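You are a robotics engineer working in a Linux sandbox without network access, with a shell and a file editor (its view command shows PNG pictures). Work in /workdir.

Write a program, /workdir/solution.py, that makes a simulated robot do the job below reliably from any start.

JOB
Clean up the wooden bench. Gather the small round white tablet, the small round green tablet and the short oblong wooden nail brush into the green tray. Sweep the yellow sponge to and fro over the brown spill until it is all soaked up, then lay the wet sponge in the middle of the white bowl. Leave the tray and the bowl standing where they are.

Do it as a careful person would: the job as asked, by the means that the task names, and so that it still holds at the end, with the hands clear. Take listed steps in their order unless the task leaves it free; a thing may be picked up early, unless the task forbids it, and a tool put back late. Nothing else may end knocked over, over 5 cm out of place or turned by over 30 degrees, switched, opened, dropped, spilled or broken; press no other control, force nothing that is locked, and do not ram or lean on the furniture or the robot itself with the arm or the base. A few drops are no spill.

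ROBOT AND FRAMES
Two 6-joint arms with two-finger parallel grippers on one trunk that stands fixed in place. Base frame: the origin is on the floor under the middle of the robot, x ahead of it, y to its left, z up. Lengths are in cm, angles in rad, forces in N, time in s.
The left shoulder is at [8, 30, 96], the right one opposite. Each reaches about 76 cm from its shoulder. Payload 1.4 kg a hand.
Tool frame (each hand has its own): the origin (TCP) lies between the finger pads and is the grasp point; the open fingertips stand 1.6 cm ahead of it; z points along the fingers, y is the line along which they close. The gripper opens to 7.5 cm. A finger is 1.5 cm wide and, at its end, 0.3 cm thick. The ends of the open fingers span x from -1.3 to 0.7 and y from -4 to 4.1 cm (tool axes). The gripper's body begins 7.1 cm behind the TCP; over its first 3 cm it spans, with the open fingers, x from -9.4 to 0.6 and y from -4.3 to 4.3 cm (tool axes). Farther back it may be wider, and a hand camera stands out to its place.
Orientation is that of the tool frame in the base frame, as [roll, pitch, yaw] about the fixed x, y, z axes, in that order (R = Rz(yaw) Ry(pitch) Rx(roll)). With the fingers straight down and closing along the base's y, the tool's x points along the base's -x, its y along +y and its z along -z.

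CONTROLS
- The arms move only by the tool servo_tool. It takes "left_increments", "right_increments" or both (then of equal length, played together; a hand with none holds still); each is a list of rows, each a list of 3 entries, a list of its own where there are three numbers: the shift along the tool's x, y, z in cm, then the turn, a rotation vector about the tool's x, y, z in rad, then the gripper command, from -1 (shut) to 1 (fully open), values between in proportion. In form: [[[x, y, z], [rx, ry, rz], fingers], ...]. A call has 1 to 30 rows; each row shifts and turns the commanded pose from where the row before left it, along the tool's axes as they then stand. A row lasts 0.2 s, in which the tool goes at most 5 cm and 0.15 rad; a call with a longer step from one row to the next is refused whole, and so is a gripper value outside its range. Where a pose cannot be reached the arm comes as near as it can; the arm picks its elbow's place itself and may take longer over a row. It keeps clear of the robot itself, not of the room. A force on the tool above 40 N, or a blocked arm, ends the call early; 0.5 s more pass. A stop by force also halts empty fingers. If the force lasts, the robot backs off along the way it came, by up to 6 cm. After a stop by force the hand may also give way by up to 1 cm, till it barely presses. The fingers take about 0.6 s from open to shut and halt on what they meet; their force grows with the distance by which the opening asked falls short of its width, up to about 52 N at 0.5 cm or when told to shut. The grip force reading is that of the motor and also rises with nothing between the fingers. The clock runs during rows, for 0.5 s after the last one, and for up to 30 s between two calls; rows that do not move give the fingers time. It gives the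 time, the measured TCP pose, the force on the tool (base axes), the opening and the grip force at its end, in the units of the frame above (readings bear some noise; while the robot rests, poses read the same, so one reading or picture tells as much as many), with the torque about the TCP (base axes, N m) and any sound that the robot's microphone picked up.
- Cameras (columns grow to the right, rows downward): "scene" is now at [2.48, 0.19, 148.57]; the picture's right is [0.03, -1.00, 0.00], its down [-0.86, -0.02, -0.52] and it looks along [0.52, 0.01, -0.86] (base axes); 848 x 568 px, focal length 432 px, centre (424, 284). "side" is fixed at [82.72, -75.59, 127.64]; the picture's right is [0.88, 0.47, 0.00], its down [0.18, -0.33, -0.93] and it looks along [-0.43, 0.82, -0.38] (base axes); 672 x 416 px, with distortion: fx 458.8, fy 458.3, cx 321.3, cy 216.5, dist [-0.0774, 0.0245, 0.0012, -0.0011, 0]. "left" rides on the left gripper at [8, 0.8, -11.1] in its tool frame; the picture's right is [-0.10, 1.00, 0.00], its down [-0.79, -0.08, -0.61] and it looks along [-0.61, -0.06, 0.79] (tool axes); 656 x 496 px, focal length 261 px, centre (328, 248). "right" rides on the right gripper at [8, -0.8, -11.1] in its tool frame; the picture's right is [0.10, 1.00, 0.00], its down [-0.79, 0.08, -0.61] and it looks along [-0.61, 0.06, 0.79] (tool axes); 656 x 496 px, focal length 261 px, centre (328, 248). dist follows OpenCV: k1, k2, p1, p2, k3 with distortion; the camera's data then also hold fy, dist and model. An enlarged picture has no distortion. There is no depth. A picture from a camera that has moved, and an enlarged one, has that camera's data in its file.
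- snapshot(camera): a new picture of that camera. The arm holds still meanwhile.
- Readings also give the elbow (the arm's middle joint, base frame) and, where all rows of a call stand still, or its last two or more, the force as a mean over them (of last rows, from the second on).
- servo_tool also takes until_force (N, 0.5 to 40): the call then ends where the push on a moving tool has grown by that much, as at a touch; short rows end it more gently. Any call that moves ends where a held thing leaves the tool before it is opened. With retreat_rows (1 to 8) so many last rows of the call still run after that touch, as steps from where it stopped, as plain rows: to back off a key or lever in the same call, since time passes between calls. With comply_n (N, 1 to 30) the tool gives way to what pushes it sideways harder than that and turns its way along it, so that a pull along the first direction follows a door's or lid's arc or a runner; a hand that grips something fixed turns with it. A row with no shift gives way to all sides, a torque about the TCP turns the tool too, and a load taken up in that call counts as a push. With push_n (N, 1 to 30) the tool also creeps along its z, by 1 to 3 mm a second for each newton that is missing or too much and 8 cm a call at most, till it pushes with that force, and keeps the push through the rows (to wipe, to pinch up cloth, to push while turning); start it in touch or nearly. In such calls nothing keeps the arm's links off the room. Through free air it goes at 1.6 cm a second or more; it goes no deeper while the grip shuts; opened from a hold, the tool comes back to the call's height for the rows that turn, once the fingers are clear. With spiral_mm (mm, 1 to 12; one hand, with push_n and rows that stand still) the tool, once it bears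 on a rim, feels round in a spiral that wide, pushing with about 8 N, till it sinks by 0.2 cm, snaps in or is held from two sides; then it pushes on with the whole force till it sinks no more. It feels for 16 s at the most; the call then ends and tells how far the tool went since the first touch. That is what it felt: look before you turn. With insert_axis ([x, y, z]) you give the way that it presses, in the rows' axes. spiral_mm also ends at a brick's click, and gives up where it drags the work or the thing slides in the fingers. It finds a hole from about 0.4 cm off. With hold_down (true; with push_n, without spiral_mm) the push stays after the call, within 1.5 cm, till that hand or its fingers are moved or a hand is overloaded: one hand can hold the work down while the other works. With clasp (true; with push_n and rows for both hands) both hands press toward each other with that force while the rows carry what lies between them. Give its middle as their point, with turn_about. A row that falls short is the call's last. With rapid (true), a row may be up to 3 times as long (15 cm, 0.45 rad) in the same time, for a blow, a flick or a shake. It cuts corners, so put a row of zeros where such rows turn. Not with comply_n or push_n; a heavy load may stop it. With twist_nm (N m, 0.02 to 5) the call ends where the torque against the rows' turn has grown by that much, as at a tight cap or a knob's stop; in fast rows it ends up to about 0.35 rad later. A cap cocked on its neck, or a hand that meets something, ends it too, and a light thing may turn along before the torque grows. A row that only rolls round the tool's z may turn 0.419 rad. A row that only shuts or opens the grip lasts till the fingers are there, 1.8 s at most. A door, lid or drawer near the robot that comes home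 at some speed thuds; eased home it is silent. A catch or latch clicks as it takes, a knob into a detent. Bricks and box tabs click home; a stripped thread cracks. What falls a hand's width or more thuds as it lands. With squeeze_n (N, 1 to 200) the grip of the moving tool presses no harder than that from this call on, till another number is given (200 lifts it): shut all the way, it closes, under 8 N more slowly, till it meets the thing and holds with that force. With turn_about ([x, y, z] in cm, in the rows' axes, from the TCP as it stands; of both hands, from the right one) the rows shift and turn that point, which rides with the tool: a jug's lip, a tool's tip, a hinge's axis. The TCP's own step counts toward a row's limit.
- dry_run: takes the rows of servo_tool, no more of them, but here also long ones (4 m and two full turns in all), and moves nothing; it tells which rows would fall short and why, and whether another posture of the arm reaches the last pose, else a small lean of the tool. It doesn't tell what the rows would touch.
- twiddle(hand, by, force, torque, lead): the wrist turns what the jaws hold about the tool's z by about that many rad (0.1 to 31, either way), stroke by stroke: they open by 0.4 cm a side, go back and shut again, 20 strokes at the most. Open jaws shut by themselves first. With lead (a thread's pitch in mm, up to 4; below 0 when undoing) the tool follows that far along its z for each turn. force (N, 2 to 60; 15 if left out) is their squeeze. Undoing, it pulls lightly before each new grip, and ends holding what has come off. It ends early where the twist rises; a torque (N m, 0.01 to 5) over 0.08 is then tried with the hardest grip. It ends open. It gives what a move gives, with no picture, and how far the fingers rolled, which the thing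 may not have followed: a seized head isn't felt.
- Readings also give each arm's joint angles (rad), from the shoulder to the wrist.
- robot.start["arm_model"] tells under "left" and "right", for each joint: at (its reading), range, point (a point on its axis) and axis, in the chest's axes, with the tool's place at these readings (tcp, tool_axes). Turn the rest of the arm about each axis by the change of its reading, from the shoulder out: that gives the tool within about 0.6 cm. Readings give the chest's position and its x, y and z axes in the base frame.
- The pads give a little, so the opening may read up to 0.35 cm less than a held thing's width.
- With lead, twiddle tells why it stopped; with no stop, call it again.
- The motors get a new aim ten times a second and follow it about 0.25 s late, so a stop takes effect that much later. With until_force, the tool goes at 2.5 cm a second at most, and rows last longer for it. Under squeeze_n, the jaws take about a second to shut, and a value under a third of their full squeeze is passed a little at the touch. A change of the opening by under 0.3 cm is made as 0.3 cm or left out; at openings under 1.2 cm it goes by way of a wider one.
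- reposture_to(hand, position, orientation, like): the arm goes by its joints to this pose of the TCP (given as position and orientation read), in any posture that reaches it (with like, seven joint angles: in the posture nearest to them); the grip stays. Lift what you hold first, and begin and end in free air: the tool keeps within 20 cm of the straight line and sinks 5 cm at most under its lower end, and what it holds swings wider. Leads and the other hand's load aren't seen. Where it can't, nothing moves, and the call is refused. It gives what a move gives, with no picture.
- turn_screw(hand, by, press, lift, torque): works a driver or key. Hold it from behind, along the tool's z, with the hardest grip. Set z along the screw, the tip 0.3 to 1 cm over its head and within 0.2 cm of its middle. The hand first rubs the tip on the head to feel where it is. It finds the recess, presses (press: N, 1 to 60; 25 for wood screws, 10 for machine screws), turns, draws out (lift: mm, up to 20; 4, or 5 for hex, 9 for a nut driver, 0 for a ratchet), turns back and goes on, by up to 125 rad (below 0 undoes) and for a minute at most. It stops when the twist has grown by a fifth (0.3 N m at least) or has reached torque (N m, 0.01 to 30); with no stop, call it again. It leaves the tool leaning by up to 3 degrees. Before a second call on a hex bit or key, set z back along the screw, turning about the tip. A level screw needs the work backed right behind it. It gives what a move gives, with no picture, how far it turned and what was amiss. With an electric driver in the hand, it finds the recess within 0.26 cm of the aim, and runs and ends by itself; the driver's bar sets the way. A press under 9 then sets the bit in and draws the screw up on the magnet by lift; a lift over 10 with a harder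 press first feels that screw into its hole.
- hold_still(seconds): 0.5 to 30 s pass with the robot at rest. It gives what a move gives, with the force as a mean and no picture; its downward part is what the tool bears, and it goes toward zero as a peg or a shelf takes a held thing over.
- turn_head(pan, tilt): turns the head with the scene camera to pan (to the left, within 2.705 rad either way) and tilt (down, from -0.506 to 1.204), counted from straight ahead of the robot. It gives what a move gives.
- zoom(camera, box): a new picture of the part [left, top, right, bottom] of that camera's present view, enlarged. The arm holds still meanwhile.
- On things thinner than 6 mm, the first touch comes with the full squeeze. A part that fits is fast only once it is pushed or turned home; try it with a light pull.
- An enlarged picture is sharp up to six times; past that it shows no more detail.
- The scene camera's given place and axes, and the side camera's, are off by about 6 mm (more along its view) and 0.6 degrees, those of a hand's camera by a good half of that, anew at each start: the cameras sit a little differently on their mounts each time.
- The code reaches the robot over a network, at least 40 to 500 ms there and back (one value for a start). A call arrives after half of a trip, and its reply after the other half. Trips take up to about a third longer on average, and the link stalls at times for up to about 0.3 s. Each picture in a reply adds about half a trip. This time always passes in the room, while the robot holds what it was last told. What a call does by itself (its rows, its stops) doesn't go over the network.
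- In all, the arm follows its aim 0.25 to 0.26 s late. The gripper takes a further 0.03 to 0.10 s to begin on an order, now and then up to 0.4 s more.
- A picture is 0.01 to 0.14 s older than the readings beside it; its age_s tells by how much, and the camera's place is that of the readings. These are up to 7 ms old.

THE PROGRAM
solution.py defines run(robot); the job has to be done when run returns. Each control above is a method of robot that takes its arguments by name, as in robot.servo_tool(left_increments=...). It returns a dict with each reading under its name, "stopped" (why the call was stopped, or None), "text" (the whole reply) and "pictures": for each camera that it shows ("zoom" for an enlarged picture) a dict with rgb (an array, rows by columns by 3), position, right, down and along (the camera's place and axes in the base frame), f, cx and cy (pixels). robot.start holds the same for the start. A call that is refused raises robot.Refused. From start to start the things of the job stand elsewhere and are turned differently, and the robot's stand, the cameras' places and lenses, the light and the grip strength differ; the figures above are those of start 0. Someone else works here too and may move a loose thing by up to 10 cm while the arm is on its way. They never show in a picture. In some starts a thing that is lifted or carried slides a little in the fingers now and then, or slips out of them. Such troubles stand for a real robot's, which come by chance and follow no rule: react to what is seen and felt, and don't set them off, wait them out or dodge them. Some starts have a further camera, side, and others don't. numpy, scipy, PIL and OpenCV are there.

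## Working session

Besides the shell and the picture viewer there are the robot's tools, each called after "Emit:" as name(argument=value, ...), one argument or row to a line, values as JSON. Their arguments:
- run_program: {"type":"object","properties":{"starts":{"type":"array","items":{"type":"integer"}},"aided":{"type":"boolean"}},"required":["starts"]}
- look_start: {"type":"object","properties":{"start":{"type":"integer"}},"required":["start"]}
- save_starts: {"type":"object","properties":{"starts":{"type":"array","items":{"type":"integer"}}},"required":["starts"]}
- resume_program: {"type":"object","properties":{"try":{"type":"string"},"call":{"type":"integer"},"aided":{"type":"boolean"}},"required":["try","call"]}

Start 0 reads:
time_s: 0.0
left_position: [30.6, 30.23, 88.57]
left_orientation: [3.136, 0.004, -3.141]
left_ft_force: [0.0, 1.3, 0.1]
left_torque: [-0.02, 0.0, 0.01]
left_gripper_width: 7.49
left_gripper_force: 0.2
left_joint angles: [-0.005, 0.136, 0.0, 2.063, 0.939, 1.576, -0.003]
left_elbow: [11.6, 30.0, 122.2]
right_position: [30.66, -29.87, 88.48]
right_orientation: [3.133, 0.005, -3.135]
right_ft_force: [-0.2, 1.0, 0.8]
right_torque: [0.02, 0.0, 0.04]
right_gripper_width: 7.49
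right_gripper_force: 0.1
right_joint angles: [0.002, 0.138, 0.0, 2.065, 0.934, 1.562, -0.005]
right_elbow: [11.6, -29.98, 122.1]
chest position: [0.01, 0.01, 96.0]
chest axes: [[1.0, 0.0, 0.0], [0.0, 1.0, 0.0], [0.0, 0.0, 1.0]]
head pan, tilt: [0.028, 1.03]
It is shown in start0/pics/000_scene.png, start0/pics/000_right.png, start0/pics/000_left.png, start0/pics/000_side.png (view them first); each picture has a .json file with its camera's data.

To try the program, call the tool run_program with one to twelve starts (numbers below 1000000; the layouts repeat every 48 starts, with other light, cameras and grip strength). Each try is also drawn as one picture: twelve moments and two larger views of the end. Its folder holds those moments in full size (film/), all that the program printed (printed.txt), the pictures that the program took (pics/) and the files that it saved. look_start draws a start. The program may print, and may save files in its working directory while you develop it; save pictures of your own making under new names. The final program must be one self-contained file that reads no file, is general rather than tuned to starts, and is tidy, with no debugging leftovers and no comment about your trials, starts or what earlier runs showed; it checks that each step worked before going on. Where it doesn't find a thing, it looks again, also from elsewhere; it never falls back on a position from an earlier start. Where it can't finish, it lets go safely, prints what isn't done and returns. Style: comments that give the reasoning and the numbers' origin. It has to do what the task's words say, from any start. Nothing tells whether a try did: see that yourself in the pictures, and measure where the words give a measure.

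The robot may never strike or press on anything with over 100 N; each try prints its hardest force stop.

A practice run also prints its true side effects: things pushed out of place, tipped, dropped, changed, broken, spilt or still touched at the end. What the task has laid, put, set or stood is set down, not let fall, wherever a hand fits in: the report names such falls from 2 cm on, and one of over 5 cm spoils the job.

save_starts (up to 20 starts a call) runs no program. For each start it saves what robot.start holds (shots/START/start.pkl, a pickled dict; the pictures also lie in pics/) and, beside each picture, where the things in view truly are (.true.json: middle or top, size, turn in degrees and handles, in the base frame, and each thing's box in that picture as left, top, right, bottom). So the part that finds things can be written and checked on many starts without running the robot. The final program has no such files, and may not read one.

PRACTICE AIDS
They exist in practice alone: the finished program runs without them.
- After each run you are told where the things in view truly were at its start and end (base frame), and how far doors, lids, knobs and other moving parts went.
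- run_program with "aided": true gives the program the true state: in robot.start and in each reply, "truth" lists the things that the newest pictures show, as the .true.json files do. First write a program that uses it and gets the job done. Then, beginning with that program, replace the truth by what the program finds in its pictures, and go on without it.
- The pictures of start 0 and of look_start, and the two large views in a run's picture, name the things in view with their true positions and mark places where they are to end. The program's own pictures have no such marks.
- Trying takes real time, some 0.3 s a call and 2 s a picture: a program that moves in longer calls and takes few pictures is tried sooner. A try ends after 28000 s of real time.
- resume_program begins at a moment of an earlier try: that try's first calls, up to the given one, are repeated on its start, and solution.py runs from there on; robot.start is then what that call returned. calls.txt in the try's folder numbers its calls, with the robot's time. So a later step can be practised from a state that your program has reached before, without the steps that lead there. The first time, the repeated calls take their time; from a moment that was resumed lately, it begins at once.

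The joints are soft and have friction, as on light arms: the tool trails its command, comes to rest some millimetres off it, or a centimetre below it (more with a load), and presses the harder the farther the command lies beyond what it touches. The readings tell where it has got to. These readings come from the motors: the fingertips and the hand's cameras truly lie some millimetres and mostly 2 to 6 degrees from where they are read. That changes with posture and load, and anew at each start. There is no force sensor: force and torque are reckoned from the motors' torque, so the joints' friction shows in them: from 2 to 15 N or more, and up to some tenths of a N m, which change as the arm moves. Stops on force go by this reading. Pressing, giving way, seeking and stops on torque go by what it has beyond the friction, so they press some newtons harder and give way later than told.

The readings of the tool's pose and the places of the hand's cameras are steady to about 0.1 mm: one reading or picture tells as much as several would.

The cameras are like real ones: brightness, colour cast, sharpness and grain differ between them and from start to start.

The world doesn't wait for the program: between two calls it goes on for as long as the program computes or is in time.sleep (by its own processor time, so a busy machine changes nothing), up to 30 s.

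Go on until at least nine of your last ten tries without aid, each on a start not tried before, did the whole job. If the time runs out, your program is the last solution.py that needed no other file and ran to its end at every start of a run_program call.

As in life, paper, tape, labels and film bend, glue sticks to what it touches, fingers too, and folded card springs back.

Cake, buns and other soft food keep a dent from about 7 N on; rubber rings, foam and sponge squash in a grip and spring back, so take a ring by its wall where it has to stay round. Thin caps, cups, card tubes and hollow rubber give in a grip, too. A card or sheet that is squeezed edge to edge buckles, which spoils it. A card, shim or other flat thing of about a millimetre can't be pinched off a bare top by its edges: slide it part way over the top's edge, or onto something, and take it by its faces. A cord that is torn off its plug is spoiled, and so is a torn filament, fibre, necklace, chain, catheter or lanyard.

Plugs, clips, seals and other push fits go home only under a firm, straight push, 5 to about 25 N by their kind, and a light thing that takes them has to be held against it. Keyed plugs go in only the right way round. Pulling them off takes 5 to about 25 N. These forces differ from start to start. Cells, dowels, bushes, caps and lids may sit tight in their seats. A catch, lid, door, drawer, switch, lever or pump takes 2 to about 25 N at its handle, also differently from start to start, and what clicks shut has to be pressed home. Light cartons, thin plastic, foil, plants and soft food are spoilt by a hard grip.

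```bash
cd /workdir; ls -laR . | head -50; for f in start0/pics/*.json; do echo $f; cat $f; echo; done; nproc; free -g; python3 -c "import cv2, scipy, numpy; print(cv2.__version__, scipy.__version__, numpy.__version__)"; pip list 2>/dev/null
```

```text
.:
total 16
drwxr-xr-x  4 agent agent 4096 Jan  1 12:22 .
drwxr-xr-x 22 root  root  4096 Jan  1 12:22 ..
drwxr-xr-x  2 agent agent 4096 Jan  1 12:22 pics
drwxr-xr-x  3 agent agent 4096 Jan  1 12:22 start0

./pics:
total 8
drwxr-xr-x 2 agent agent 4096 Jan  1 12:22 .
drwxr-xr-x 4 agent agent 4096 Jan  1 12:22 ..

./start0:
total 12
drwxr-xr-x 3 agent agent 4096 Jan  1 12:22 .
drwxr-xr-x 4 agent agent 4096 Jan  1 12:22 ..
drwxr-xr-x 2 agent agent 4096 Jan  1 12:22 pics

./start0/pics:
total 1988
drwxr-xr-x 2 agent agent   4096 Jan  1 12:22 .
drwxr-xr-x 3 agent agent   4096 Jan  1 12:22 ..
-rw-r--r-- 1 agent agent    196 Jan  1  1970 000_left.json
-rw-r--r-- 1 agent agent 408655 Jan  1  1970 000_left.png
-rw-r--r-- 1 agent agent    193 Jan  1  1970 000_right.json
-rw-r--r-- 1 agent agent 452436 Jan  1  1970 000_right.png
-rw-r--r-- 1 agent agent    193 Jan  1  1970 000_scene.json
-rw-r--r-- 1 agent agent 720487 Jan  1  1970 000_scene.png
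-rw-r--r-- 1 agent agent    272 Jan  1  1970 000_side.json
-rw-r--r-- 1 agent agent 422811 Jan  1  1970 000_side.png
start0/pics/000_left.json
{"position": [22.47, 31.02, 99.67], "right": [0.0967, 0.9953, 0.0065], "down": [0.7845, -0.0803, 0.6149], "along": [0.6125, -0.0544, -0.7886], "f": 260.6, "cx": 328.0, "cy": 248.0, "age_s": 0.046}
start0/pics/000_right.json
{"position": [22.61, -30.71, 99.47], "right": [-0.1041, 0.9945, 0.0084], "down": [0.7832, 0.0768, 0.617], "along": [0.613, 0.0708, -0.787], "f": 260.6, "cx": 328.0, "cy": 248.0, "age_s": 0.027}
start0/pics/000_scene.json
{"position": [2.48, 0.19, 148.57], "right": [0.0275, -0.9996, 0.0], "down": [-0.8565, -0.0235, -0.5155], "along": [0.5153, 0.0142, -0.8569], "f": 432.1, "cx": 424.0, "cy": 284.0, "age_s": 0.02}
start0/pics/000_side.json
{"position": [82.72, -75.59, 127.64], "right": [0.8827, 0.47, 0.0], "down": [0.1781, -0.3345, -0.9254], "along": [-0.4349, 0.8168, -0.379], "f": 458.8, "cx": 321.3, "cy": 216.5, "fy": 458.3, "dist": [-0.0774, 0.0245, 0.0012, -0.0011, 0], "model": "radial", "age_s": 0.097}
2
               total        used        free      shared  buff/cache   available
Mem:               3           0           3           0           0           3
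Swap:              0           0           0
4.12.0 1.16.1 2.3.5
```

View /workdir/start0/pics/000_scene.png

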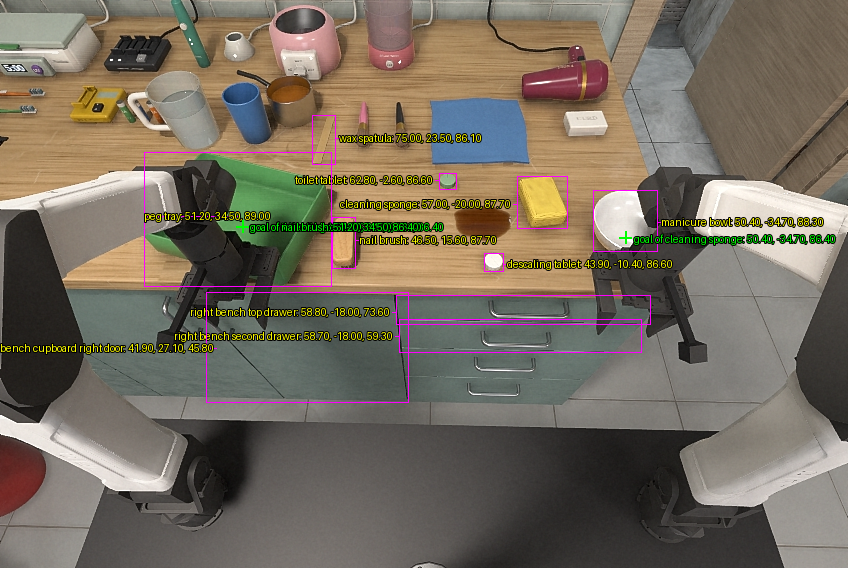

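View /workdir/start0/pics/000_right.png

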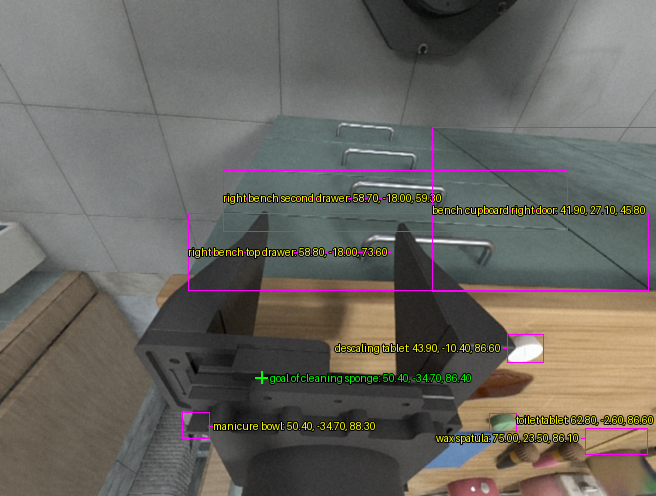

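View /workdir/start0/pics/000_left.png

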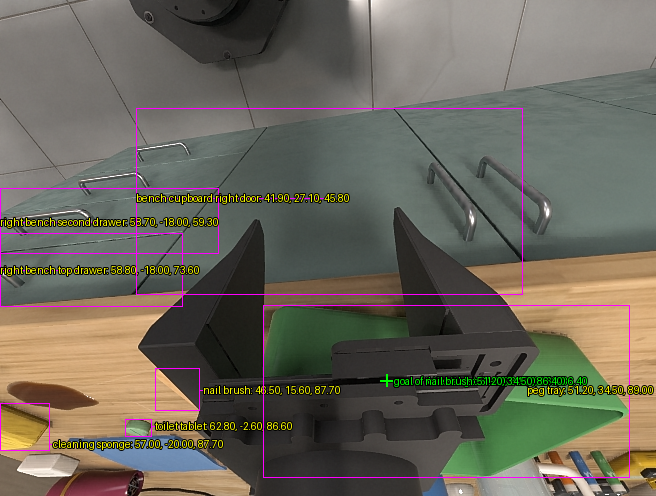

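View /workdir/start0/pics/000_side.png

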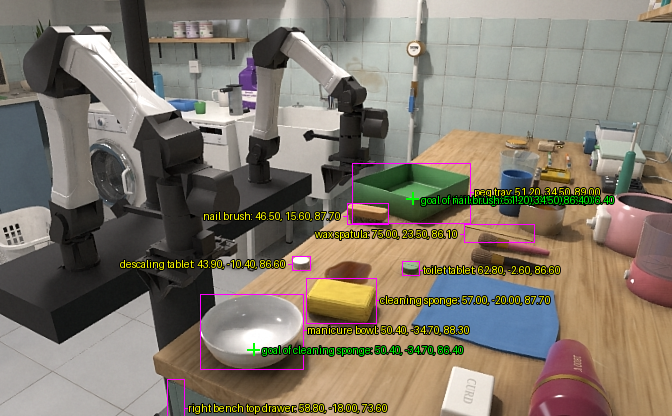

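Emit:
save_starts(
  starts=[0,1,2,3,4,5,6,7,8,9,10,11,12,13,14,15,16,17,18,19],
)

```text
shots/0: start.pkl, pics/000_scene.true.json, pics/000_right.true.json, pics/000_left.true.json, pics/000_side.true.json
start 1: the simulator could not run this start; take another
shots/2: start.pkl, pics/000_scene.true.json, pics/000_right.true.json, pics/000_left.true.json, pics/000_side.true.json
shots/3: start.pkl, pics/000_scene.true.json, pics/000_right.true.json, pics/000_left.true.json, pics/000_side.true.json
shots/4: start.pkl, pics/000_scene.true.json, pics/000_right.true.json, pics/000_left.true.json, pics/000_side.true.json
shots/5: start.pkl, pics/000_scene.true.json, pics/000_right.true.json, pics/000_left.true.json, pics/000_side.true.json
shots/6: start.pkl, pics/000_scene.true.json, pics/000_right.true.json, pics/000_left.true.json, pics/000_side.true.json
shots/7: start.pkl, pics/000_scene.true.json, pics/000_right.true.json, pics/000_left.true.json, pics/000_side.true.json
shots/8: start.pkl, pics/000_scene.true.json, pics/000_right.true.json, pics/000_left.true.json, pics/000_side.true.json
shots/9: start.pkl, pics/000_scene.true.json, pics/000_right.true.json, pics/000_left.true.json, pics/000_side.true.json
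shots/10: start.pkl, pics/000_scene.true.json, pics/000_right.true.json, pics/000_left.true.json, pics/000_side.true.json
shots/11: start.pkl, pics/000_scene.true.json, pics/000_right.true.json, pics/000_left.true.json, pics/000_side.true.json
shots/12: start.pkl, pics/000_scene.true.json, pics/000_right.true.json, pics/000_left.true.json, pics/000_side.true.json
shots/13: start.pkl, pics/000_scene.true.json, pics/000_right.true.json, pics/000_left.true.json, pics/000_side.true.json
shots/14: start.pkl, pics/000_scene.true.json, pics/000_right.true.json, pics/000_left.true.json, pics/000_side.true.json
shots/15: start.pkl, pics/000_scene.true.json, pics/000_right.true.json, pics/000_left.true.json, pics/000_side.true.json
shots/16: start.pkl, pics/000_scene.true.json, pics/000_right.true.json, pics/000_left.true.json, pics/000_side.true.json
shots/17: start.pkl, pics/000_scene.true.json, pics/000_right.true.json, pics/000_left.true.json, pics/000_side.true.json
shots/18: start.pkl, pics/000_scene.true.json, pics/000_right.true.json, pics/000_left.true.json, pics/000_side.true.json
shots/19: start.pkl, pics/000_scene.true.json, pics/000_right.true.json, pics/000_left.true.json, pics/000_side.true.json
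```

```bash
cd /workdir; ls shots/0 shots/0/pics; cat shots/0/pics/000_scene.true.json; python3 -c "
import pickle
d=pickle.load(open('shots/0/start.pkl','rb'))
for k,v in d.items():
    if k=='pictures':
        for c,p in v.items(): print(c,{a:(b if a!='rgb' else b.shape) for a,b in p.items()})
    else: print(k,repr(v))
"
```

```text
shots/0:
pics
start.pkl

shots/0/pics:
000_left.json
000_left.png
000_left.true.json
000_right.json
000_right.png
000_right.true.json
000_scene.json
000_scene.png
000_scene.true.json
000_side.json
000_side.png
000_side.true.json
{"time_s": 0.0, "things": [{"name": "descaling tablet", "centre": [43.9, -10.4, 86.6], "size": [3.2, 3.0, 1.2], "yaw": 32.0, "tilt": 0, "foot_top_z": [86.0, 87.2], "box": [484, 253, 503, 271]}, {"name": "peg tray", "top": [51.2, 34.5, 86.4], "size": [25.2, 19.2], "yaw": 74.0}, {"name": "toilet tablet", "centre": [62.8, -2.6, 86.6], "size": [3.2, 3.0, 1.2], "yaw": -179.0, "tilt": 0, "foot_top_z": [86.0, 87.2], "box": [439, 173, 456, 189]}, {"name": "nail brush", "centre": [46.5, 15.6, 87.7], "size": [9.5, 3.6, 3.4], "yaw": 4.0, "tilt": 0, "foot_top_z": [86.0, 89.4], "box": [332, 217, 355, 268]}, {"name": "cleaning sponge", "centre": [57.0, -20.0, 87.7], "corners": [[62.2, -22.1, 87.7], [61.1, -16.2, 87.7], [51.9, -17.8, 87.7], [52.9, -23.8, 87.7]], "top_z": 89.4, "box": [517, 176, 567, 228]}, {"name": "manicure bowl", "top": [50.4, -34.7, 86.4], "size": [6.7, 6.7], "yaw": 91.0}, {"name": "manicure bowl", "centre": [50.4, -34.7, 88.3], "size": [14.0, 14.0, 4.6], "yaw": 91.0, "tilt": 0, "foot_top_z": [86.0, 90.6], "box": [593, 190, 657, 251]}, {"name": "peg tray", "centre": [51.2, 34.5, 89.0], "size": [26.0, 20.0, 6.0], "yaw": 74.0, "tilt": 0, "foot_top_z": [86.0, 92.0], "box": [144, 152, 331, 286]}, {"name": "right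 bench top drawer", "centre": [58.8, -18.0, 73.6], "handles": [[38.1, -18.0, 77.5]], "moves": "slides", "axis": [-1.0, 0.0, 0.0], "now": 0.0, "shut_open": [0.0, 34.3], "box": [396, 295, 650, 324]}, {"name": "right bench second drawer", "centre": [58.7, -18.0, 59.3], "handles": [[38.1, -18.0, 64.0]], "moves": "slides", "axis": [-1.0, 0.0, 0.0], "now": 0.0, "shut_open": [0.0, 34.3], "box": [399, 319, 641, 352]}, {"name": "bench cupboard right door", "centre": [41.9, 27.1, 45.8], "handles": [[38.1, 43.5, 69.8]], "moves": "turns", "axis": [0.0, 0.0, 1.0], "pivot": [41.3, 7.4, 9.0], "now": 0.0, "shut_open": [0.0, 100.0], "box": [206, 292, 408, 402]}, {"name": "wax spatula", "centre": [75.0, 23.5, 86.1], "size": [1.8, 15.0, 0.3], "yaw": -94.0, "tilt": 0, "foot_top_z": [86.0, 86.3], "box": [312, 115, 335, 164]}]}stopped None
text 'time_s: 0.0\nleft_position: [30.6, 30.23, 88.57]\nleft_orientation: [3.136, 0.004, -3.141]\nleft_ft_force: [0.0, 1.3, 0.1]\nleft_torque: [-0.02, 0.0, 0.01]\nleft_gripper_width: 7.49\nleft_gripper_force: 0.2\nleft_joint angles: [-0.005, 0.136, 0.0, 2.063, 0.939, 1.576, -0.003]\nleft_elbow: [11.6, 30.0, 122.2]\nright_position: [30.66, -29.87, 88.48]\nright_orientation: [3.133, 0.005, -3.135]\nright_ft_force: [-0.2, 1.0, 0.8]\nright_torque: [0.02, 0.0, 0.04]\nright_gripper_width: 7.49\nright_gripper_force: 0.1\nright_joint angles: [0.002, 0.138, 0.0, 2.065, 0.934, 1.562, -0.005]\nright_elbow: [11.6, -29.98, 122.1]\nchest position: [0.01, 0.01, 96.0]\nchest axes: [[1.0, 0.0, 0.0], [0.0, 1.0, 0.0], [0.0, 0.0, 1.0]]\nhead pan, tilt: [0.028, 1.03]'
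time_s 0.0
left_position [30.6, 30.23, 88.57]
left_orientation [3.136, 0.004, -3.141]
left_ft_force [0.0, 1.3, 0.1]
left_torque [-0.02, 0.0, 0.01]
left_gripper_width 7.49
left_gripper_force 0.2
left_joint angles [-0.005, 0.136, 0.0, 2.063, 0.939, 1.576, -0.003]
left_elbow [11.6, 30.0, 122.2]
right_position [30.66, -29.87, 88.48]
right_orientation [3.133, 0.005, -3.135]
right_ft_force [-0.2, 1.0, 0.8]
right_torque [0.02, 0.0, 0.04]
right_gripper_width 7.49
right_gripper_force 0.1
right_joint angles [0.002, 0.138, 0.0, 2.065, 0.934, 1.562, -0.005]
right_elbow [11.6, -29.98, 122.1]
chest position [0.01, 0.01, 96.0]
chest axes [[1.0, 0.0, 0.0], [0.0, 1.0, 0.0], [0.0, 0.0, 1.0]]
head pan, tilt [0.028, 1.03]
scene {'position': array([  2.48,   0.19, 148.57]), 'right': array([ 0.0275, -0.9996,  0.    ]), 'down': array([-0.8565, -0.0235, -0.5155]), 'along': array([ 0.5153,  0.0142, -0.8569]), 'f': 432.1, 'cx': 424.0, 'cy': 284.0, 'age_s': 0.02, 'rgb': (568, 848, 3)}
right {'position': array([ 22.61, -30.71,  99.47]), 'right': array([-0.1041,  0.9945,  0.0084]), 'down': array([0.7832, 0.0768, 0.617 ]), 'along': array([ 0.613 ,  0.0708, -0.787 ]), 'f': 260.6, 'cx': 328.0, 'cy': 248.0, 'age_s': 0.027, 'rgb': (496, 656, 3)}
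left {'position': array([22.47, 31.02, 99.67]), 'right': array([0.0967, 0.9953, 0.0065]), 'down': array([ 0.7845, -0.0803,  0.6149]), 'along': array([ 0.6125, -0.0544, -0.7886]), 'f': 260.6, 'cx': 328.0, 'cy': 248.0, 'age_s': 0.046, 'rgb': (496, 656, 3)}
side {'position': array([ 82.72, -75.59, 127.64]), 'right': array([0.8827, 0.47  , 0.    ]), 'down': array([ 0.1781, -0.3345, -0.9254]), 'along': array([-0.4349,  0.8168, -0.379 ]), 'f': 458.8, 'cx': 321.3, 'cy': 216.5, 'fy': 458.3, 'dist': array([-0.0774,  0.0245,  0.0012, -0.0011,  0.    ]), 'model': 'radial', 'age_s': 0.097, 'rgb': (416, 672, 3)}
arm_model {'left': {'at': [-0.00454, 0.13614, 0.0, 2.06298, 0.93864, 1.57673, -0.00384], 'range': [[-2.58309, 3.01942], [-1.53589, 2.05949], [0.0, 0.0], [0.03491, 3.05433], [-1.53589, 1.53589], [0.03491, 3.10669], [-2.05949, 2.05949]], 'point': [[6.0, 30.0, -4.09], [8.0, 30.01, 0.0], [8.0, 30.01, 0.0], [11.59, 30.02, 26.16], [34.93, 30.13, 16.61], [38.91, 30.15, 9.22], [34.97, 30.15, 5.68]], 'axis': [[0.0, 0.0, -1.0], [-0.0046, 1.0, 0.0], [0.0, 0.0, 0.0], [-0.0046, 1.0, 0.0], [-0.0046, 1.0, 0.0], [1.0, 0.0046, 0.0038], [-0.0038, -0.006, 1.0]], 'slides': [False, False, False, False, False, False, False], 'tcp': [30.62, 30.23, -7.44], 'tool_axes': [[-1.0, -0.0007, -0.0038], [-0.0007, 1.0, 0.006], [0.0038, 0.006, -1.0]]}, 'right': {'at': [0.00105, 0.1384, 0.0, 2.06455, 0.93358, 1.56172, -0.00559], 'range': [[-2.58309, 3.01942], [-1.53589, 2.05949], [0.0, 0.0], [0.03491, 3.05433], [-1.53589, 1.53589], [0.03491, 3.10669], [-2.05949, 2.05949]], 'point': [[6.0, -30.0, -4.09], [8.0, -30.0, 0.0], [8.0, -30.0, 0.0], [11.64, -29.99, 26.15], [34.95, -29.97, 16.51], [38.94, -29.97, 9.13], [35.01, -29.94, 5.58]], 'axis': [[0.0, 0.0, 1.0], [-0.001, 1.0, 0.0], [0.0, 0.0, 0.0], [-0.001, 1.0,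 0.0], [-0.001, 1.0, 0.0], [-1.0, -0.001, -0.0049], [0.0049, 0.0091, -0.9999]], 'slides': [False, False, False, False, False, False, False], 'tcp': [30.67, -29.85, -7.54], 'tool_axes': [[-1.0, -0.0065, -0.005], [-0.0066, 0.9999, 0.0091], [0.0049, 0.0091, -0.9999]]}}
```

```bash
cd /workdir; mkdir -p dev; cat > dev/mont.py <<'E'
import pickle,sys,cv2,numpy as np,json,os
def mont(ims,cols,path):
    h=max(i.shape[0] for i in ims); w=max(i.shape[1] for i in ims)
    rows=(len(ims)+cols-1)//cols
    M=np.zeros((rows*h,cols*w,3),np.uint8)
    for k,i in enumerate(ims):
        M[k//cols*h:k//cols*h+i.shape[0],k%cols*w:k%cols*w+i.shape[1]]=i
    cv2.imwrite(path,M[...,::-1])
if __name__=='__main__':
    S=[int(a) for a in sys.argv[2:]]
    ims=[]
    for s in S:
        d=pickle.load(open(f'shots/{s}/start.pkl','rb'))
        im=d['pictures']['scene']['rgb'][:380].copy()
        cv2.putText(im,str(s),(5,25),0,1,(255,255,0),2)
        ims.append(im)
    mont(ims,2,sys.argv[1])
E
python3 dev/mont.py dev/m1.png 2 3 4 5 6 7; python3 dev/mont.py dev/m2.png 8 9 10 11 12 13; python3 dev/mont.py dev/m3.png 14 15 16 17 18 19
cat > dev/tr.py <<'E'
import json,glob,pickle,sys,os
for s in sorted(int(x) for x in os.listdir('shots')):
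    if not os.path.exists(f'shots/{s}/start.pkl'): continue
    d=pickle.load(open(f'shots/{s}/start.pkl','rb'))
    T=json.load(open(f'shots/{s}/pics/000_scene.true.json'))['things']
    print('==',s,list(d['pictures']),d['chest position'],d['head pan, tilt'],d['left_position'],d['right_position'],d['pictures']['scene']['f'],d['pictures']['scene']['position'])
    for t in T:
        if 'centre' in t and 'moves' not in t:
            print('   ',t['name'],t['centre'],t.get('size'),t.get('yaw'),t.get('foot_top_z'),t.get('corners',''),t.get('top_z',''))
E
python3 dev/tr.py
```

```text
== 0 ['scene', 'right', 'left', 'side'] [0.01, 0.01, 96.0] [0.028, 1.03] [30.6, 30.23, 88.57] [30.66, -29.87, 88.48] 432.1 [  2.48   0.19 148.57]
    descaling tablet [43.9, -10.4, 86.6] [3.2, 3.0, 1.2] 32.0 [86.0, 87.2]  
    toilet tablet [62.8, -2.6, 86.6] [3.2, 3.0, 1.2] -179.0 [86.0, 87.2]  
    nail brush [46.5, 15.6, 87.7] [9.5, 3.6, 3.4] 4.0 [86.0, 89.4]  
    cleaning sponge [57.0, -20.0, 87.7] None None None [[62.2, -22.1, 87.7], [61.1, -16.2, 87.7], [51.9, -17.8, 87.7], [52.9, -23.8, 87.7]] 89.4
    manicure bowl [50.4, -34.7, 88.3] [14.0, 14.0, 4.6] 91.0 [86.0, 90.6]  
    peg tray [51.2, 34.5, 89.0] [26.0, 20.0, 6.0] 74.0 [86.0, 92.0]  
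    wax spatula [75.0, 23.5, 86.1] [1.8, 15.0, 0.3] -94.0 [86.0, 86.3]  
== 2 ['scene', 'right', 'left', 'side'] [-0.0, 0.0, 95.99] [0.042, 0.991] [30.84, 30.03, 88.57] [39.46, -30.09, 88.49] 361.4 [  2.77   0.31 148.79]
    descaling tablet [41.2, -7.8, 86.6] [3.2, 3.0, 1.2] 69.0 [86.0, 87.2]  
    toilet tablet [60.1, -4.6, 86.6] [3.2, 3.0, 1.2] -101.0 [86.0, 87.2]  
    nail brush [51.6, -1.1, 87.7] [9.5, 3.6, 3.4] 113.0 [86.0, 89.4]  
    cleaning sponge [57.0, -25.0, 87.7] None None None [[62.2, -27.1, 87.7], [61.1, -21.2, 87.7], [51.9, -22.8, 87.7], [52.9, -28.8, 87.7]] 89.4
    manicure bowl [54.7, -39.4, 88.3] [14.0, 14.0, 4.6] 160.0 [86.0, 90.6]  
    peg tray [52.7, 32.8, 89.0] [26.0, 20.0, 6.0] 99.0 [86.0, 92.0]  
    curd soap bar [79.5, -37.0, 87.3] [8.0, 5.2, 2.6] -86.0 [86.0, 88.6]  
    face cloth [78.3, -14.2, 86.3] None None None [[88.3, -23.5, 86.3], [87.5, -3.8, 86.4], [67.6, -4.5, 86.5], [68.4, -24.2, 86.3]] 86.5
== 3 ['scene', 'right', 'left', 'side'] [0.01, 0.0, 96.01] [-0.012, 0.799] [49.72, 30.24, 88.41] [30.6, -29.94, 88.39] 332.1 [ 3.8800e+00 -1.0000e-01  1.5037e+02]
    descaling tablet [42.2, -2.8, 86.6] [3.2, 3.0, 1.2] 3.0 [86.0, 87.2]  
    toilet tablet [46.0, 16.6, 86.6] [3.2, 3.0, 1.2] -137.0 [86.0, 87.2]  
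    nail brush [55.1, 8.9, 87.7] [9.5, 3.6, 3.4] -143.0 [86.0, 89.4]  
    cleaning sponge [52.0, -20.0, 87.7] None None None [[57.2, -22.1, 87.7], [56.1, -16.2, 87.7], [46.9, -17.8, 87.7], [47.9, -23.8, 87.7]] 89.4
    peg tray [45.3, 34.5, 89.0] [26.0, 20.0, 6.0] 166.0 [86.0, 92.0]  
    manicure bowl [47.4, -35.5, 88.3] [14.0, 14.0, 4.6] 108.0 [86.0, 90.6]  
    wax spatula [70.0, 23.5, 86.1] [1.8, 15.0, 0.3] -94.0 [86.0, 86.3]  
    rinsing beaker [71.0, 38.0, 91.0] [7.2, 6.8, 10.0] -90.0 [86.0, 96.0]  
    blush brush [73.9, 15.6, 87.4] [2.8, 14.1, 3.0] -85.0 [85.4, 89.3]  
    wax pot [79.2, 34.4, 89.8] [16.8, 9.6, 7.7] -110.0 [86.0, 93.7]  
    measuring jug [69.6, 52.3, 92.0] [14.6, 10.0, 12.0] -80.0 [86.0, 98.0]  
    powder brush [74.0, 7.4, 87.4] [2.8, 14.1, 3.0] -85.0 [85.4, 89.3]  
    battery [75.0, 56.9, 88.5] [1.4, 1.4, 5.0] -90.0 [86.0, 91.0]  
== 4 ['scene', 'right', 'left', 'side'] [0.01, -0.0, 96.0] [0.007, 0.829] [30.6, 29.79, 88.62] [39.82, -30.06, 88.54] 325.1 [3.7200e+00 5.0000e-02 1.5012e+02]
    descaling tablet [43.3, 1.5, 86.6] [3.2, 3.0, 1.2] -67.0 [86.0, 87.2]  
    toilet tablet [56.6, 14.3, 86.6] [3.2, 3.0, 1.2] -58.0 [86.0, 87.2]  
    nail brush [45.0, 20.0, 87.7] [9.5, 3.6, 3.4] 95.0 [86.0, 89.4]  
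    cleaning sponge [57.0, -15.0, 87.7] None None None [[62.2, -17.1, 87.7], [61.1, -11.2, 87.7], [51.9, -12.8, 87.7], [52.9, -18.8, 87.7]] 89.4
    manicure bowl [54.2, -32.0, 88.3] [14.0, 14.0, 4.6] -99.0 [86.0, 90.6]  
    peg tray [49.5, 44.0, 89.0] [26.0, 20.0, 6.0] 75.0 [86.0, 92.0]  
    curd soap bar [79.5, -27.0, 87.3] [8.0, 5.2, 2.6] -86.0 [86.0, 88.6]  
    wax spatula [75.0, 28.5, 86.1] [1.8, 15.0, 0.3] -94.0 [86.0, 86.3]  
== 5 ['scene', 'right', 'left', 'side'] [0.01, 0.0, 95.99] [0.016, 0.855] [49.77, 29.95, 88.6] [39.9, -29.96, 88.56] 432.8 [3.570e+00 1.300e-01 1.499e+02]
    descaling tablet [43.8, -11.8, 86.6] [3.2, 3.0, 1.2] -27.0 [86.0, 87.2]  
    toilet tablet [61.9, 2.4, 86.6] [3.2, 3.0, 1.2] -134.0 [86.0, 87.2]  
    nail brush [48.6, 4.1, 87.7] [9.5, 3.6, 3.4] -8.0 [86.0, 89.4]  
    cleaning sponge [57.0, -20.0, 87.7] None None None [[62.2, -22.1, 87.7], [61.1, -16.2, 87.7], [51.9, -17.8, 87.7], [52.9, -23.8, 87.7]] 89.4
    peg tray [50.9, 28.7, 89.0] [26.0, 20.0, 6.0] -128.0 [86.0, 92.0]  
    manicure bowl [61.6, -35.4, 88.3] [14.0, 14.0, 4.6] 91.0 [86.0, 90.6]  
    wax spatula [75.0, 23.5, 86.1] [1.8, 15.0, 0.3] -94.0 [86.0, 86.3]  
    rinsing beaker [76.0, 38.0, 91.0] [7.2, 6.8, 10.0] -90.0 [86.0, 96.0]  
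    blush brush [78.9, 15.6, 87.4] [2.8, 14.1, 3.0] -85.0 [85.4, 89.3]  
    measuring jug [74.6, 52.3, 92.0] [14.6, 10.0, 12.0] -80.0 [86.0, 98.0]  
    wax pot [84.2, 34.4, 89.8] [16.8, 9.6, 7.7] -110.0 [86.0, 93.7]  
    powder brush [79.0, 7.4, 87.4] [2.8, 14.1, 3.0] -85.0 [85.4, 89.3]  
== 6 ['scene', 'right', 'left', 'side'] [-0.0, -0.0, 95.99] [0.03, 0.972] [30.55, 30.24, 88.44] [30.74, -30.0, 88.44] 422.8 [  2.87   0.23 149.  ]
    descaling tablet [41.9, -5.0, 86.6] [3.2, 3.0, 1.2] 117.0 [86.0, 87.2]  
    toilet tablet [61.9, -1.9, 86.6] [3.2, 3.0, 1.2] 147.0 [86.0, 87.2]  
    nail brush [47.1, 3.2, 87.7] [9.5, 3.6, 3.4] 20.0 [86.0, 89.4]  
    cleaning sponge [57.0, -20.0, 87.7] None None None [[62.2, -22.1, 87.7], [61.1, -16.2, 87.7], [51.9, -17.8, 87.7], [52.9, -23.8, 87.7]] 89.4
    manicure bowl [49.4, -35.7, 88.3] [14.0, 14.0, 4.6] 156.0 [86.0, 90.6]  
    peg tray [51.0, 22.2, 89.0] [26.0, 20.0, 6.0] 165.0 [86.0, 92.0]  
== 7 ['scene', 'right', 'left', 'side'] [0.0, -0.01, 95.99] [0.216, 0.798] [29.54, 24.71, 88.55] [30.58, -29.75, 88.42] 321.7 [  3.68   1.82 150.39]
    descaling tablet [37.1, -3.1, 86.6] [3.2, 3.0, 1.2] -143.0 [86.0, 87.2]  
    toilet tablet [38.1, 7.1, 86.6] [3.2, 3.0, 1.2] -172.0 [86.0, 87.2]  
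    nail brush [52.4, 0.1, 87.7] [9.5, 3.6, 3.4] -9.0 [86.0, 89.4]  
    cleaning sponge [52.0, -20.0, 87.7] None None None [[57.2, -22.1, 87.7], [56.1, -16.2, 87.7], [46.9, -17.8, 87.7], [47.9, -23.8, 87.7]] 89.4
    manicure bowl [50.2, -35.5, 88.3] [14.0, 14.0, 4.6] -90.0 [86.0, 90.6]  
    peg tray [45.8, 39.5, 89.0] [26.0, 20.0, 6.0] 126.0 [86.0, 92.0]  
    wax spatula [70.0, 23.5, 86.1] [1.8, 15.0, 0.3] -94.0 [86.0, 86.3]  
    rinsing beaker [71.0, 38.0, 91.0] [7.2, 6.8, 10.0] -90.0 [86.0, 96.0]  
    blush brush [73.9, 15.6, 87.4] [2.8, 14.1, 3.0] -85.0 [85.4, 89.3]  
    curd soap bar [74.5, -32.0, 87.3] [8.0, 5.2, 2.6] -86.0 [86.0, 88.6]  
== 8 ['scene', 'right', 'left', 'side'] [0.01, -0.03, 95.99] [0.127, 0.942] [49.68, 30.1, 88.51] [30.6, -30.02, 88.41] 343.5 [  2.99   0.97 149.22]
    descaling tablet [42.0, 11.2, 86.6] [3.2, 3.0, 1.2] 87.0 [86.0, 87.2]  
    toilet tablet [57.7, 2.0, 86.6] [3.2, 3.0, 1.2] -109.0 [86.0, 87.2]  
    nail brush [45.0, 2.4, 87.7] [9.5, 3.6, 3.4] 100.0 [86.0, 89.4]  
    cleaning sponge [52.0, -20.0, 87.7] None None None [[57.2, -22.1, 87.7], [56.1, -16.2, 87.7], [46.9, -17.8, 87.7], [47.9, -23.8, 87.7]] 89.4
    peg tray [45.7, 32.0, 89.0] [26.0, 20.0, 6.0] 136.0 [86.0, 92.0]  
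    manicure bowl [50.7, -33.7, 88.3] [14.0, 14.0, 4.6] 0.0 [86.0, 90.6]  
    wax spatula [70.0, 23.5, 86.1] [1.8, 15.0, 0.3] -94.0 [86.0, 86.3]  
    rinsing beaker [71.0, 38.0, 91.0] [7.2, 6.8, 10.0] -90.0 [86.0, 96.0]  
    blush brush [73.9, 15.6, 87.4] [2.8, 14.1, 3.0] -85.0 [85.4, 89.3]  
    wax pot [79.2, 34.4, 89.8] [16.8, 9.6, 7.7] -110.0 [86.0, 93.7]  
    measuring jug [69.6, 52.3, 92.0] [14.6, 10.0, 12.0] -80.0 [86.0, 98.0]  
    powder brush [74.0, 7.4, 87.4] [2.8, 14.1, 3.0] -85.0 [85.4, 89.3]  
== 9 ['scene', 'right', 'left', 'side'] [0.0, 0.0, 96.0] [0.079, 0.97] [30.7, 30.05, 88.43] [30.47, -30.03, 88.37] 409.4 [  2.86   0.58 149.01]
    descaling tablet [43.7, -6.3, 86.6] [3.2, 3.0, 1.2] -30.0 [86.0, 87.2]  
    toilet tablet [65.1, 5.5, 86.6] [3.2, 3.0, 1.2] 121.0 [86.0, 87.2]  
    nail brush [49.2, 4.8, 87.7] [9.5, 3.6, 3.4] -30.0 [86.0, 89.4]  
    cleaning sponge [57.0, -20.0, 87.7] None None None [[62.2, -22.1, 87.7], [61.1, -16.2, 87.7], [51.9, -17.8, 87.7], [52.9, -23.8, 87.7]] 89.4
    manicure bowl [45.6, -35.6, 88.3] [14.0, 14.0, 4.6] -105.0 [86.0, 90.6]  
    peg tray [54.7, 26.6, 89.0] [26.0, 20.0, 6.0] 86.0 [86.0, 92.0]  
    wax spatula [75.0, 23.5, 86.1] [1.8, 15.0, 0.3] -94.0 [86.0, 86.3]  
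== 10 ['scene', 'right', 'left', 'side'] [-0.01, 0.0, 96.02] [0.175, 0.846] [30.81, 29.95, 88.65] [30.84, -29.73, 88.48] 376.6 [  3.5    1.43 149.98]
    descaling tablet [42.9, -0.7, 86.6] [3.2, 3.0, 1.2] -121.0 [86.0, 87.2]  
    toilet tablet [58.6, 4.9, 86.6] [3.2, 3.0, 1.2] -170.0 [86.0, 87.2]  
    nail brush [40.6, 9.1, 87.7] [9.5, 3.6, 3.4] 86.0 [86.0, 89.4]  
    cleaning sponge [57.0, -20.0, 87.7] None None None [[62.2, -22.1, 87.7], [61.1, -16.2, 87.7], [51.9, -17.8, 87.7], [52.9, -23.8, 87.7]] 89.4
    manicure bowl [50.3, -34.0, 88.3] [14.0, 14.0, 4.6] 15.0 [86.0, 90.6]  
    peg tray [51.0, 36.7, 89.0] [26.0, 20.0, 6.0] -109.0 [86.0, 92.0]  
    wax spatula [75.0, 23.5, 86.1] [1.8, 15.0, 0.3] -94.0 [86.0, 86.3]  
== 11 ['scene', 'right', 'left', 'side'] [0.02, -0.02, 96.02] [-0.028, 1.03] [30.59, 30.18, 88.55] [39.71, -29.97, 88.52] 399.8 [  2.47  -0.2  148.56]
    descaling tablet [43.7, -4.4, 86.6] [3.2, 3.0, 1.2] -99.0 [86.0, 87.2]  
    toilet tablet [60.9, 0.4, 86.6] [3.2, 3.0, 1.2] 72.0 [86.0, 87.2]  
    nail brush [45.0, 8.2, 87.7] [9.5, 3.6, 3.4] 82.0 [86.0, 89.4]  
    cleaning sponge [57.0, -20.0, 87.7] None None None [[62.2, -22.1, 87.7], [61.1, -16.2, 87.7], [51.9, -17.8, 87.7], [52.9, -23.8, 87.7]] 89.4
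    manicure bowl [53.6, -33.2, 88.3] [14.0, 14.0, 4.6] 96.0 [86.0, 90.6]  
    peg tray [53.6, 28.6, 89.0] [26.0, 20.0, 6.0] -93.0 [86.0, 92.0]  
    curd soap bar [79.5, -32.0, 87.3] [8.0, 5.2, 2.6] -86.0 [86.0, 88.6]  
    face cloth [78.3, -9.2, 86.3] None None None [[88.3, -18.5, 86.3], [87.5, 1.2, 86.4], [67.6, 0.5, 86.5], [68.4, -19.2, 86.3]] 86.5
    wax spatula [75.0, 23.5, 86.1] [1.8, 15.0, 0.3] -94.0 [86.0, 86.3]  
== 12 ['scene', 'right', 'left', 'side'] [-0.01, 0.01, 96.02] [0.089, 0.979] [49.82, 30.17, 88.43] [30.51, -29.86, 88.4] 327.1 [  2.79   0.66 148.94]
    descaling tablet [37.1, 2.8, 86.6] [3.2, 3.0, 1.2] 88.0 [86.0, 87.2]  
    toilet tablet [59.4, 13.1, 86.6] [3.2, 3.0, 1.2] -120.0 [86.0, 87.2]  
    nail brush [50.9, 5.6, 87.7] [9.5, 3.6, 3.4] 71.0 [86.0, 89.4]  
    cleaning sponge [52.0, -20.0, 87.7] None None None [[57.2, -22.1, 87.7], [56.1, -16.2, 87.7], [46.9, -17.8, 87.7], [47.9, -23.8, 87.7]] 89.4
    peg tray [46.1, 32.6, 89.0] [26.0, 20.0, 6.0] 162.0 [86.0, 92.0]  
    manicure bowl [44.1, -34.0, 88.3] [14.0, 14.0, 4.6] 167.0 [86.0, 90.6]  
    wax spatula [70.0, 23.5, 86.1] [1.8, 15.0, 0.3] -94.0 [86.0, 86.3]  
    rinsing beaker [71.0, 38.0, 91.0] [7.2, 6.8, 10.0] -90.0 [86.0, 96.0]  
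    blush brush [73.9, 15.6, 87.4] [2.8, 14.1, 3.0] -85.0 [85.4, 89.3]  
    wax pot [79.2, 34.4, 89.8] [16.8, 9.6, 7.7] -110.0 [86.0, 93.7]  
    measuring jug [69.6, 52.3, 92.0] [14.6, 10.0, 12.0] -80.0 [86.0, 98.0]  
    powder brush [74.0, 7.4, 87.4] [2.8, 14.1, 3.0] -85.0 [85.4, 89.3]  
    battery [75.0, 56.9, 88.5] [1.4, 1.4, 5.0] -90.0 [86.0, 91.0]  
== 13 ['scene', 'right', 'left', 'side'] [0.01, 0.01, 95.99] [-0.164, 1.007] [30.64, 29.85, 88.59] [39.79, -30.28, 88.54] 361.5 [  2.54  -1.18 148.74]
    descaling tablet [49.9, -3.5, 86.6] [3.2, 3.0, 1.2] -6.0 [86.0, 87.2]  
    toilet tablet [67.9, 12.0, 86.6] [3.2, 3.0, 1.2] 156.0 [86.0, 87.2]  
    nail brush [46.7, 3.2, 87.7] [9.5, 3.6, 3.4] 14.0 [86.0, 89.4]  
    cleaning sponge [57.0, -25.0, 87.7] None None None [[62.2, -27.1, 87.7], [61.1, -21.2, 87.7], [51.9, -22.8, 87.7], [52.9, -28.8, 87.7]] 89.4
    peg tray [52.7, 25.6, 89.0] [26.0, 20.0, 6.0] -91.0 [86.0, 92.0]  
    manicure bowl [61.4, -38.3, 88.3] [14.0, 14.0, 4.6] 94.0 [86.0, 90.6]  
    curd soap bar [79.5, -37.0, 87.3] [8.0, 5.2, 2.6] -86.0 [86.0, 88.6]  
    face cloth [78.3, -14.2, 86.3] None None None [[88.3, -23.5, 86.3], [87.5, -3.8, 86.4], [67.6, -4.5, 86.5], [68.4, -24.2, 86.3]] 86.5
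== 14 ['scene', 'right', 'left', 'side'] [0.01, -0.02, 96.01] [0.145, 1.03] [30.67, 30.1, 88.59] [39.71, -29.95, 88.52] 386.0 [  2.42   1.02 148.58]
    descaling tablet [41.1, -0.6, 86.6] [3.2, 3.0, 1.2] -108.0 [86.0, 87.2]  
    toilet tablet [55.2, 1.3, 86.6] [3.2, 3.0, 1.2] 16.0 [86.0, 87.2]  
    nail brush [43.1, 9.5, 87.7] [9.5, 3.6, 3.4] 64.0 [86.0, 89.4]  
    cleaning sponge [57.0, -20.0, 87.7] None None None [[62.2, -22.1, 87.7], [61.1, -16.2, 87.7], [51.9, -17.8, 87.7], [52.9, -23.8, 87.7]] 89.4
    manicure bowl [56.4, -35.7, 88.3] [14.0, 14.0, 4.6] 38.0 [86.0, 90.6]  
    peg tray [54.3, 30.4, 89.0] [26.0, 20.0, 6.0] -81.0 [86.0, 92.0]  
    curd soap bar [79.5, -32.0, 87.3] [8.0, 5.2, 2.6] -86.0 [86.0, 88.6]  
    face cloth [78.3, -9.2, 86.3] None None None [[88.3, -18.5, 86.3], [87.5, 1.2, 86.4], [67.6, 0.5, 86.5], [68.4, -19.2, 86.3]] 86.5
    wax spatula [75.0, 23.5, 86.1] [1.8, 15.0, 0.3] -94.0 [86.0, 86.3]  
== 15 ['scene', 'right', 'left', 'side'] [0.01, 0.01, 96.0] [0.225, 0.977] [30.61, 30.21, 88.59] [39.77, -30.07, 88.54] 374.9 [  2.65   1.67 148.96]
    descaling tablet [46.9, 12.1, 86.6] [3.2, 3.0, 1.2] -14.0 [86.0, 87.2]  
    toilet tablet [63.5, -5.4, 86.6] [3.2, 3.0, 1.2] 119.0 [86.0, 87.2]  
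    nail brush [43.9, 4.1, 87.7] [9.5, 3.6, 3.4] 136.0 [86.0, 89.4]  
    cleaning sponge [57.0, -20.0, 87.7] None None None [[62.2, -22.1, 87.7], [61.1, -16.2, 87.7], [51.9, -17.8, 87.7], [52.9, -23.8, 87.7]] 89.4
    manicure bowl [55.2, -35.7, 88.3] [14.0, 14.0, 4.6] -117.0 [86.0, 90.6]  
    peg tray [50.2, 38.6, 89.0] [26.0, 20.0, 6.0] -79.0 [86.0, 92.0]  
    curd soap bar [79.5, -32.0, 87.3] [8.0, 5.2, 2.6] -86.0 [86.0, 88.6]  
    face cloth [78.3, -9.2, 86.3] None None None [[88.3, -18.5, 86.3], [87.5, 1.2, 86.4], [67.6, 0.5, 86.5], [68.4, -19.2, 86.3]] 86.5
    wax spatula [75.0, 23.5, 86.1] [1.8, 15.0, 0.3] -94.0 [86.0, 86.3]  
== 16 ['scene', 'right', 'left', 'side'] [0.01, -0.0, 96.0] [0.211, 0.997] [39.8, 29.99, 88.43] [30.62, -30.24, 88.42] 324.3 [  2.54   1.53 148.81]
    descaling tablet [49.2, 5.6, 86.6] [3.2, 3.0, 1.2] 80.0 [86.0, 87.2]  
    toilet tablet [54.9, 10.0, 86.6] [3.2, 3.0, 1.2] 67.0 [86.0, 87.2]  
    nail brush [46.5, 12.8, 87.7] [9.5, 3.6, 3.4] 15.0 [86.0, 89.4]  
    cleaning sponge [57.0, -15.0, 87.7] None None None [[62.2, -17.1, 87.7], [61.1, -11.2, 87.7], [51.9, -12.8, 87.7], [52.9, -18.8, 87.7]] 89.4
    peg tray [56.1, 36.9, 89.0] [26.0, 20.0, 6.0] -92.0 [86.0, 92.0]  
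    manicure bowl [48.9, -30.9, 88.3] [14.0, 14.0, 4.6] -77.0 [86.0, 90.6]  
    wax spatula [75.0, 28.5, 86.1] [1.8, 15.0, 0.3] -94.0 [86.0, 86.3]  
    rinsing beaker [76.0, 43.0, 91.0] [7.2, 6.8, 10.0] -90.0 [86.0, 96.0]  
    blush brush [78.9, 20.6, 87.4] [2.8, 14.1, 3.0] -85.0 [85.4, 89.3]  
    powder brush [79.0, 12.4, 87.4] [2.8, 14.1, 3.0] -85.0 [85.4, 89.3]  
    wax pot [84.2, 39.4, 89.8] [16.8, 9.6, 7.7] -110.0 [86.0, 93.7]  
    measuring jug [74.6, 57.3, 92.0] [14.6, 10.0, 12.0] -80.0 [86.0, 98.0]  
== 17 ['scene', 'right', 'left', 'side'] [-0.01, 0.01, 96.0] [0.164, 1.042] [30.65, 30.06, 88.58] [39.77, -30.28, 88.49] 375.7 [  2.29   1.15 148.48]
    descaling tablet [45.0, 5.4, 86.6] [3.2, 3.0, 1.2] -33.0 [86.0, 87.2]  
    toilet tablet [66.1, 5.8, 86.6] [3.2, 3.0, 1.2] 165.0 [86.0, 87.2]  
    nail brush [47.8, 12.7, 87.7] [9.5, 3.6, 3.4] 8.0 [86.0, 89.4]  
    cleaning sponge [57.0, -20.0, 87.7] None None None [[62.2, -22.1, 87.7], [61.1, -16.2, 87.7], [51.9, -17.8, 87.7], [52.9, -23.8, 87.7]] 89.4
    manicure bowl [53.5, -35.7, 88.3] [14.0, 14.0, 4.6] 126.0 [86.0, 90.6]  
    peg tray [50.4, 33.6, 89.0] [26.0, 20.0, 6.0] -77.0 [86.0, 92.0]  
    curd soap bar [79.5, -32.0, 87.3] [8.0, 5.2, 2.6] -86.0 [86.0, 88.6]  
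    face cloth [78.3, -9.2, 86.3] None None None [[88.3, -18.5, 86.3], [87.5, 1.2, 86.4], [67.6, 0.5, 86.5], [68.4, -19.2, 86.3]] 86.5
    wax spatula [75.0, 23.5, 86.1] [1.8, 15.0, 0.3] -94.0 [86.0, 86.3]  
== 18 ['scene', 'right', 'left', 'side'] [-0.01, 0.01, 95.99] [0.148, 0.859] [39.68, 29.71, 88.58] [39.87, -30.11, 88.55] 333.6 [  3.46   1.21 149.88]
    descaling tablet [43.5, -8.5, 86.6] [3.2, 3.0, 1.2] -98.0 [86.0, 87.2]  
    toilet tablet [64.6, -0.4, 86.6] [3.2, 3.0, 1.2] -147.0 [86.0, 87.2]  
    nail brush [42.8, 9.8, 87.7] [9.5, 3.6, 3.4] -104.0 [86.0, 89.4]  
    cleaning sponge [57.0, -20.0, 87.7] None None None [[62.2, -22.1, 87.7], [61.1, -16.2, 87.7], [51.9, -17.8, 87.7], [52.9, -23.8, 87.7]] 89.4
    peg tray [49.3, 40.5, 89.0] [26.0, 20.0, 6.0] 179.0 [86.0, 92.0]  
    manicure bowl [56.0, -36.0, 88.3] [14.0, 14.0, 4.6] 39.0 [86.0, 90.6]  
    wax spatula [75.0, 23.5, 86.1] [1.8, 15.0, 0.3] -94.0 [86.0, 86.3]  
    rinsing beaker [76.0, 38.0, 91.0] [7.2, 6.8, 10.0] -90.0 [86.0, 96.0]  
    curd soap bar [79.5, -32.0, 87.3] [8.0, 5.2, 2.6] -86.0 [86.0, 88.6]  
    blush brush [78.9, 15.6, 87.4] [2.8, 14.1, 3.0] -85.0 [85.4, 89.3]  
    measuring jug [74.6, 52.3, 92.0] [14.6, 10.0, 12.0] -80.0 [86.0, 98.0]  
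    wax pot [84.2, 34.4, 89.8] [16.8, 9.6, 7.7] -110.0 [86.0, 93.7]  
== 19 ['scene', 'right', 'left', 'side'] [0.0, -0.01, 96.0] [0.166, 0.726] [30.76, 30.28, 88.69] [30.31, -30.01, 88.5] 356.7 [  4.11   1.45 151.01]
    descaling tablet [45.2, 11.4, 86.6] [3.2, 3.0, 1.2] -145.0 [86.0, 87.2]  
    toilet tablet [53.4, 9.8, 86.6] [3.2, 3.0, 1.2] -79.0 [86.0, 87.2]  
    nail brush [49.4, 1.8, 87.7] [9.5, 3.6, 3.4] -3.0 [86.0, 89.4]  
    cleaning sponge [57.0, -20.0, 87.7] None None None [[62.2, -22.1, 87.7], [61.1, -16.2, 87.7], [51.9, -17.8, 87.7], [52.9, -23.8, 87.7]] 89.4
    manicure bowl [49.1, -35.2, 88.3] [14.0, 14.0, 4.6] -157.0 [86.0, 90.6]  
    peg tray [51.7, 35.2, 89.0] [26.0, 20.0, 6.0] 119.0 [86.0, 92.0]  
    wax spatula [75.0, 23.5, 86.1] [1.8, 15.0, 0.3] -94.0 [86.0, 86.3]  
```

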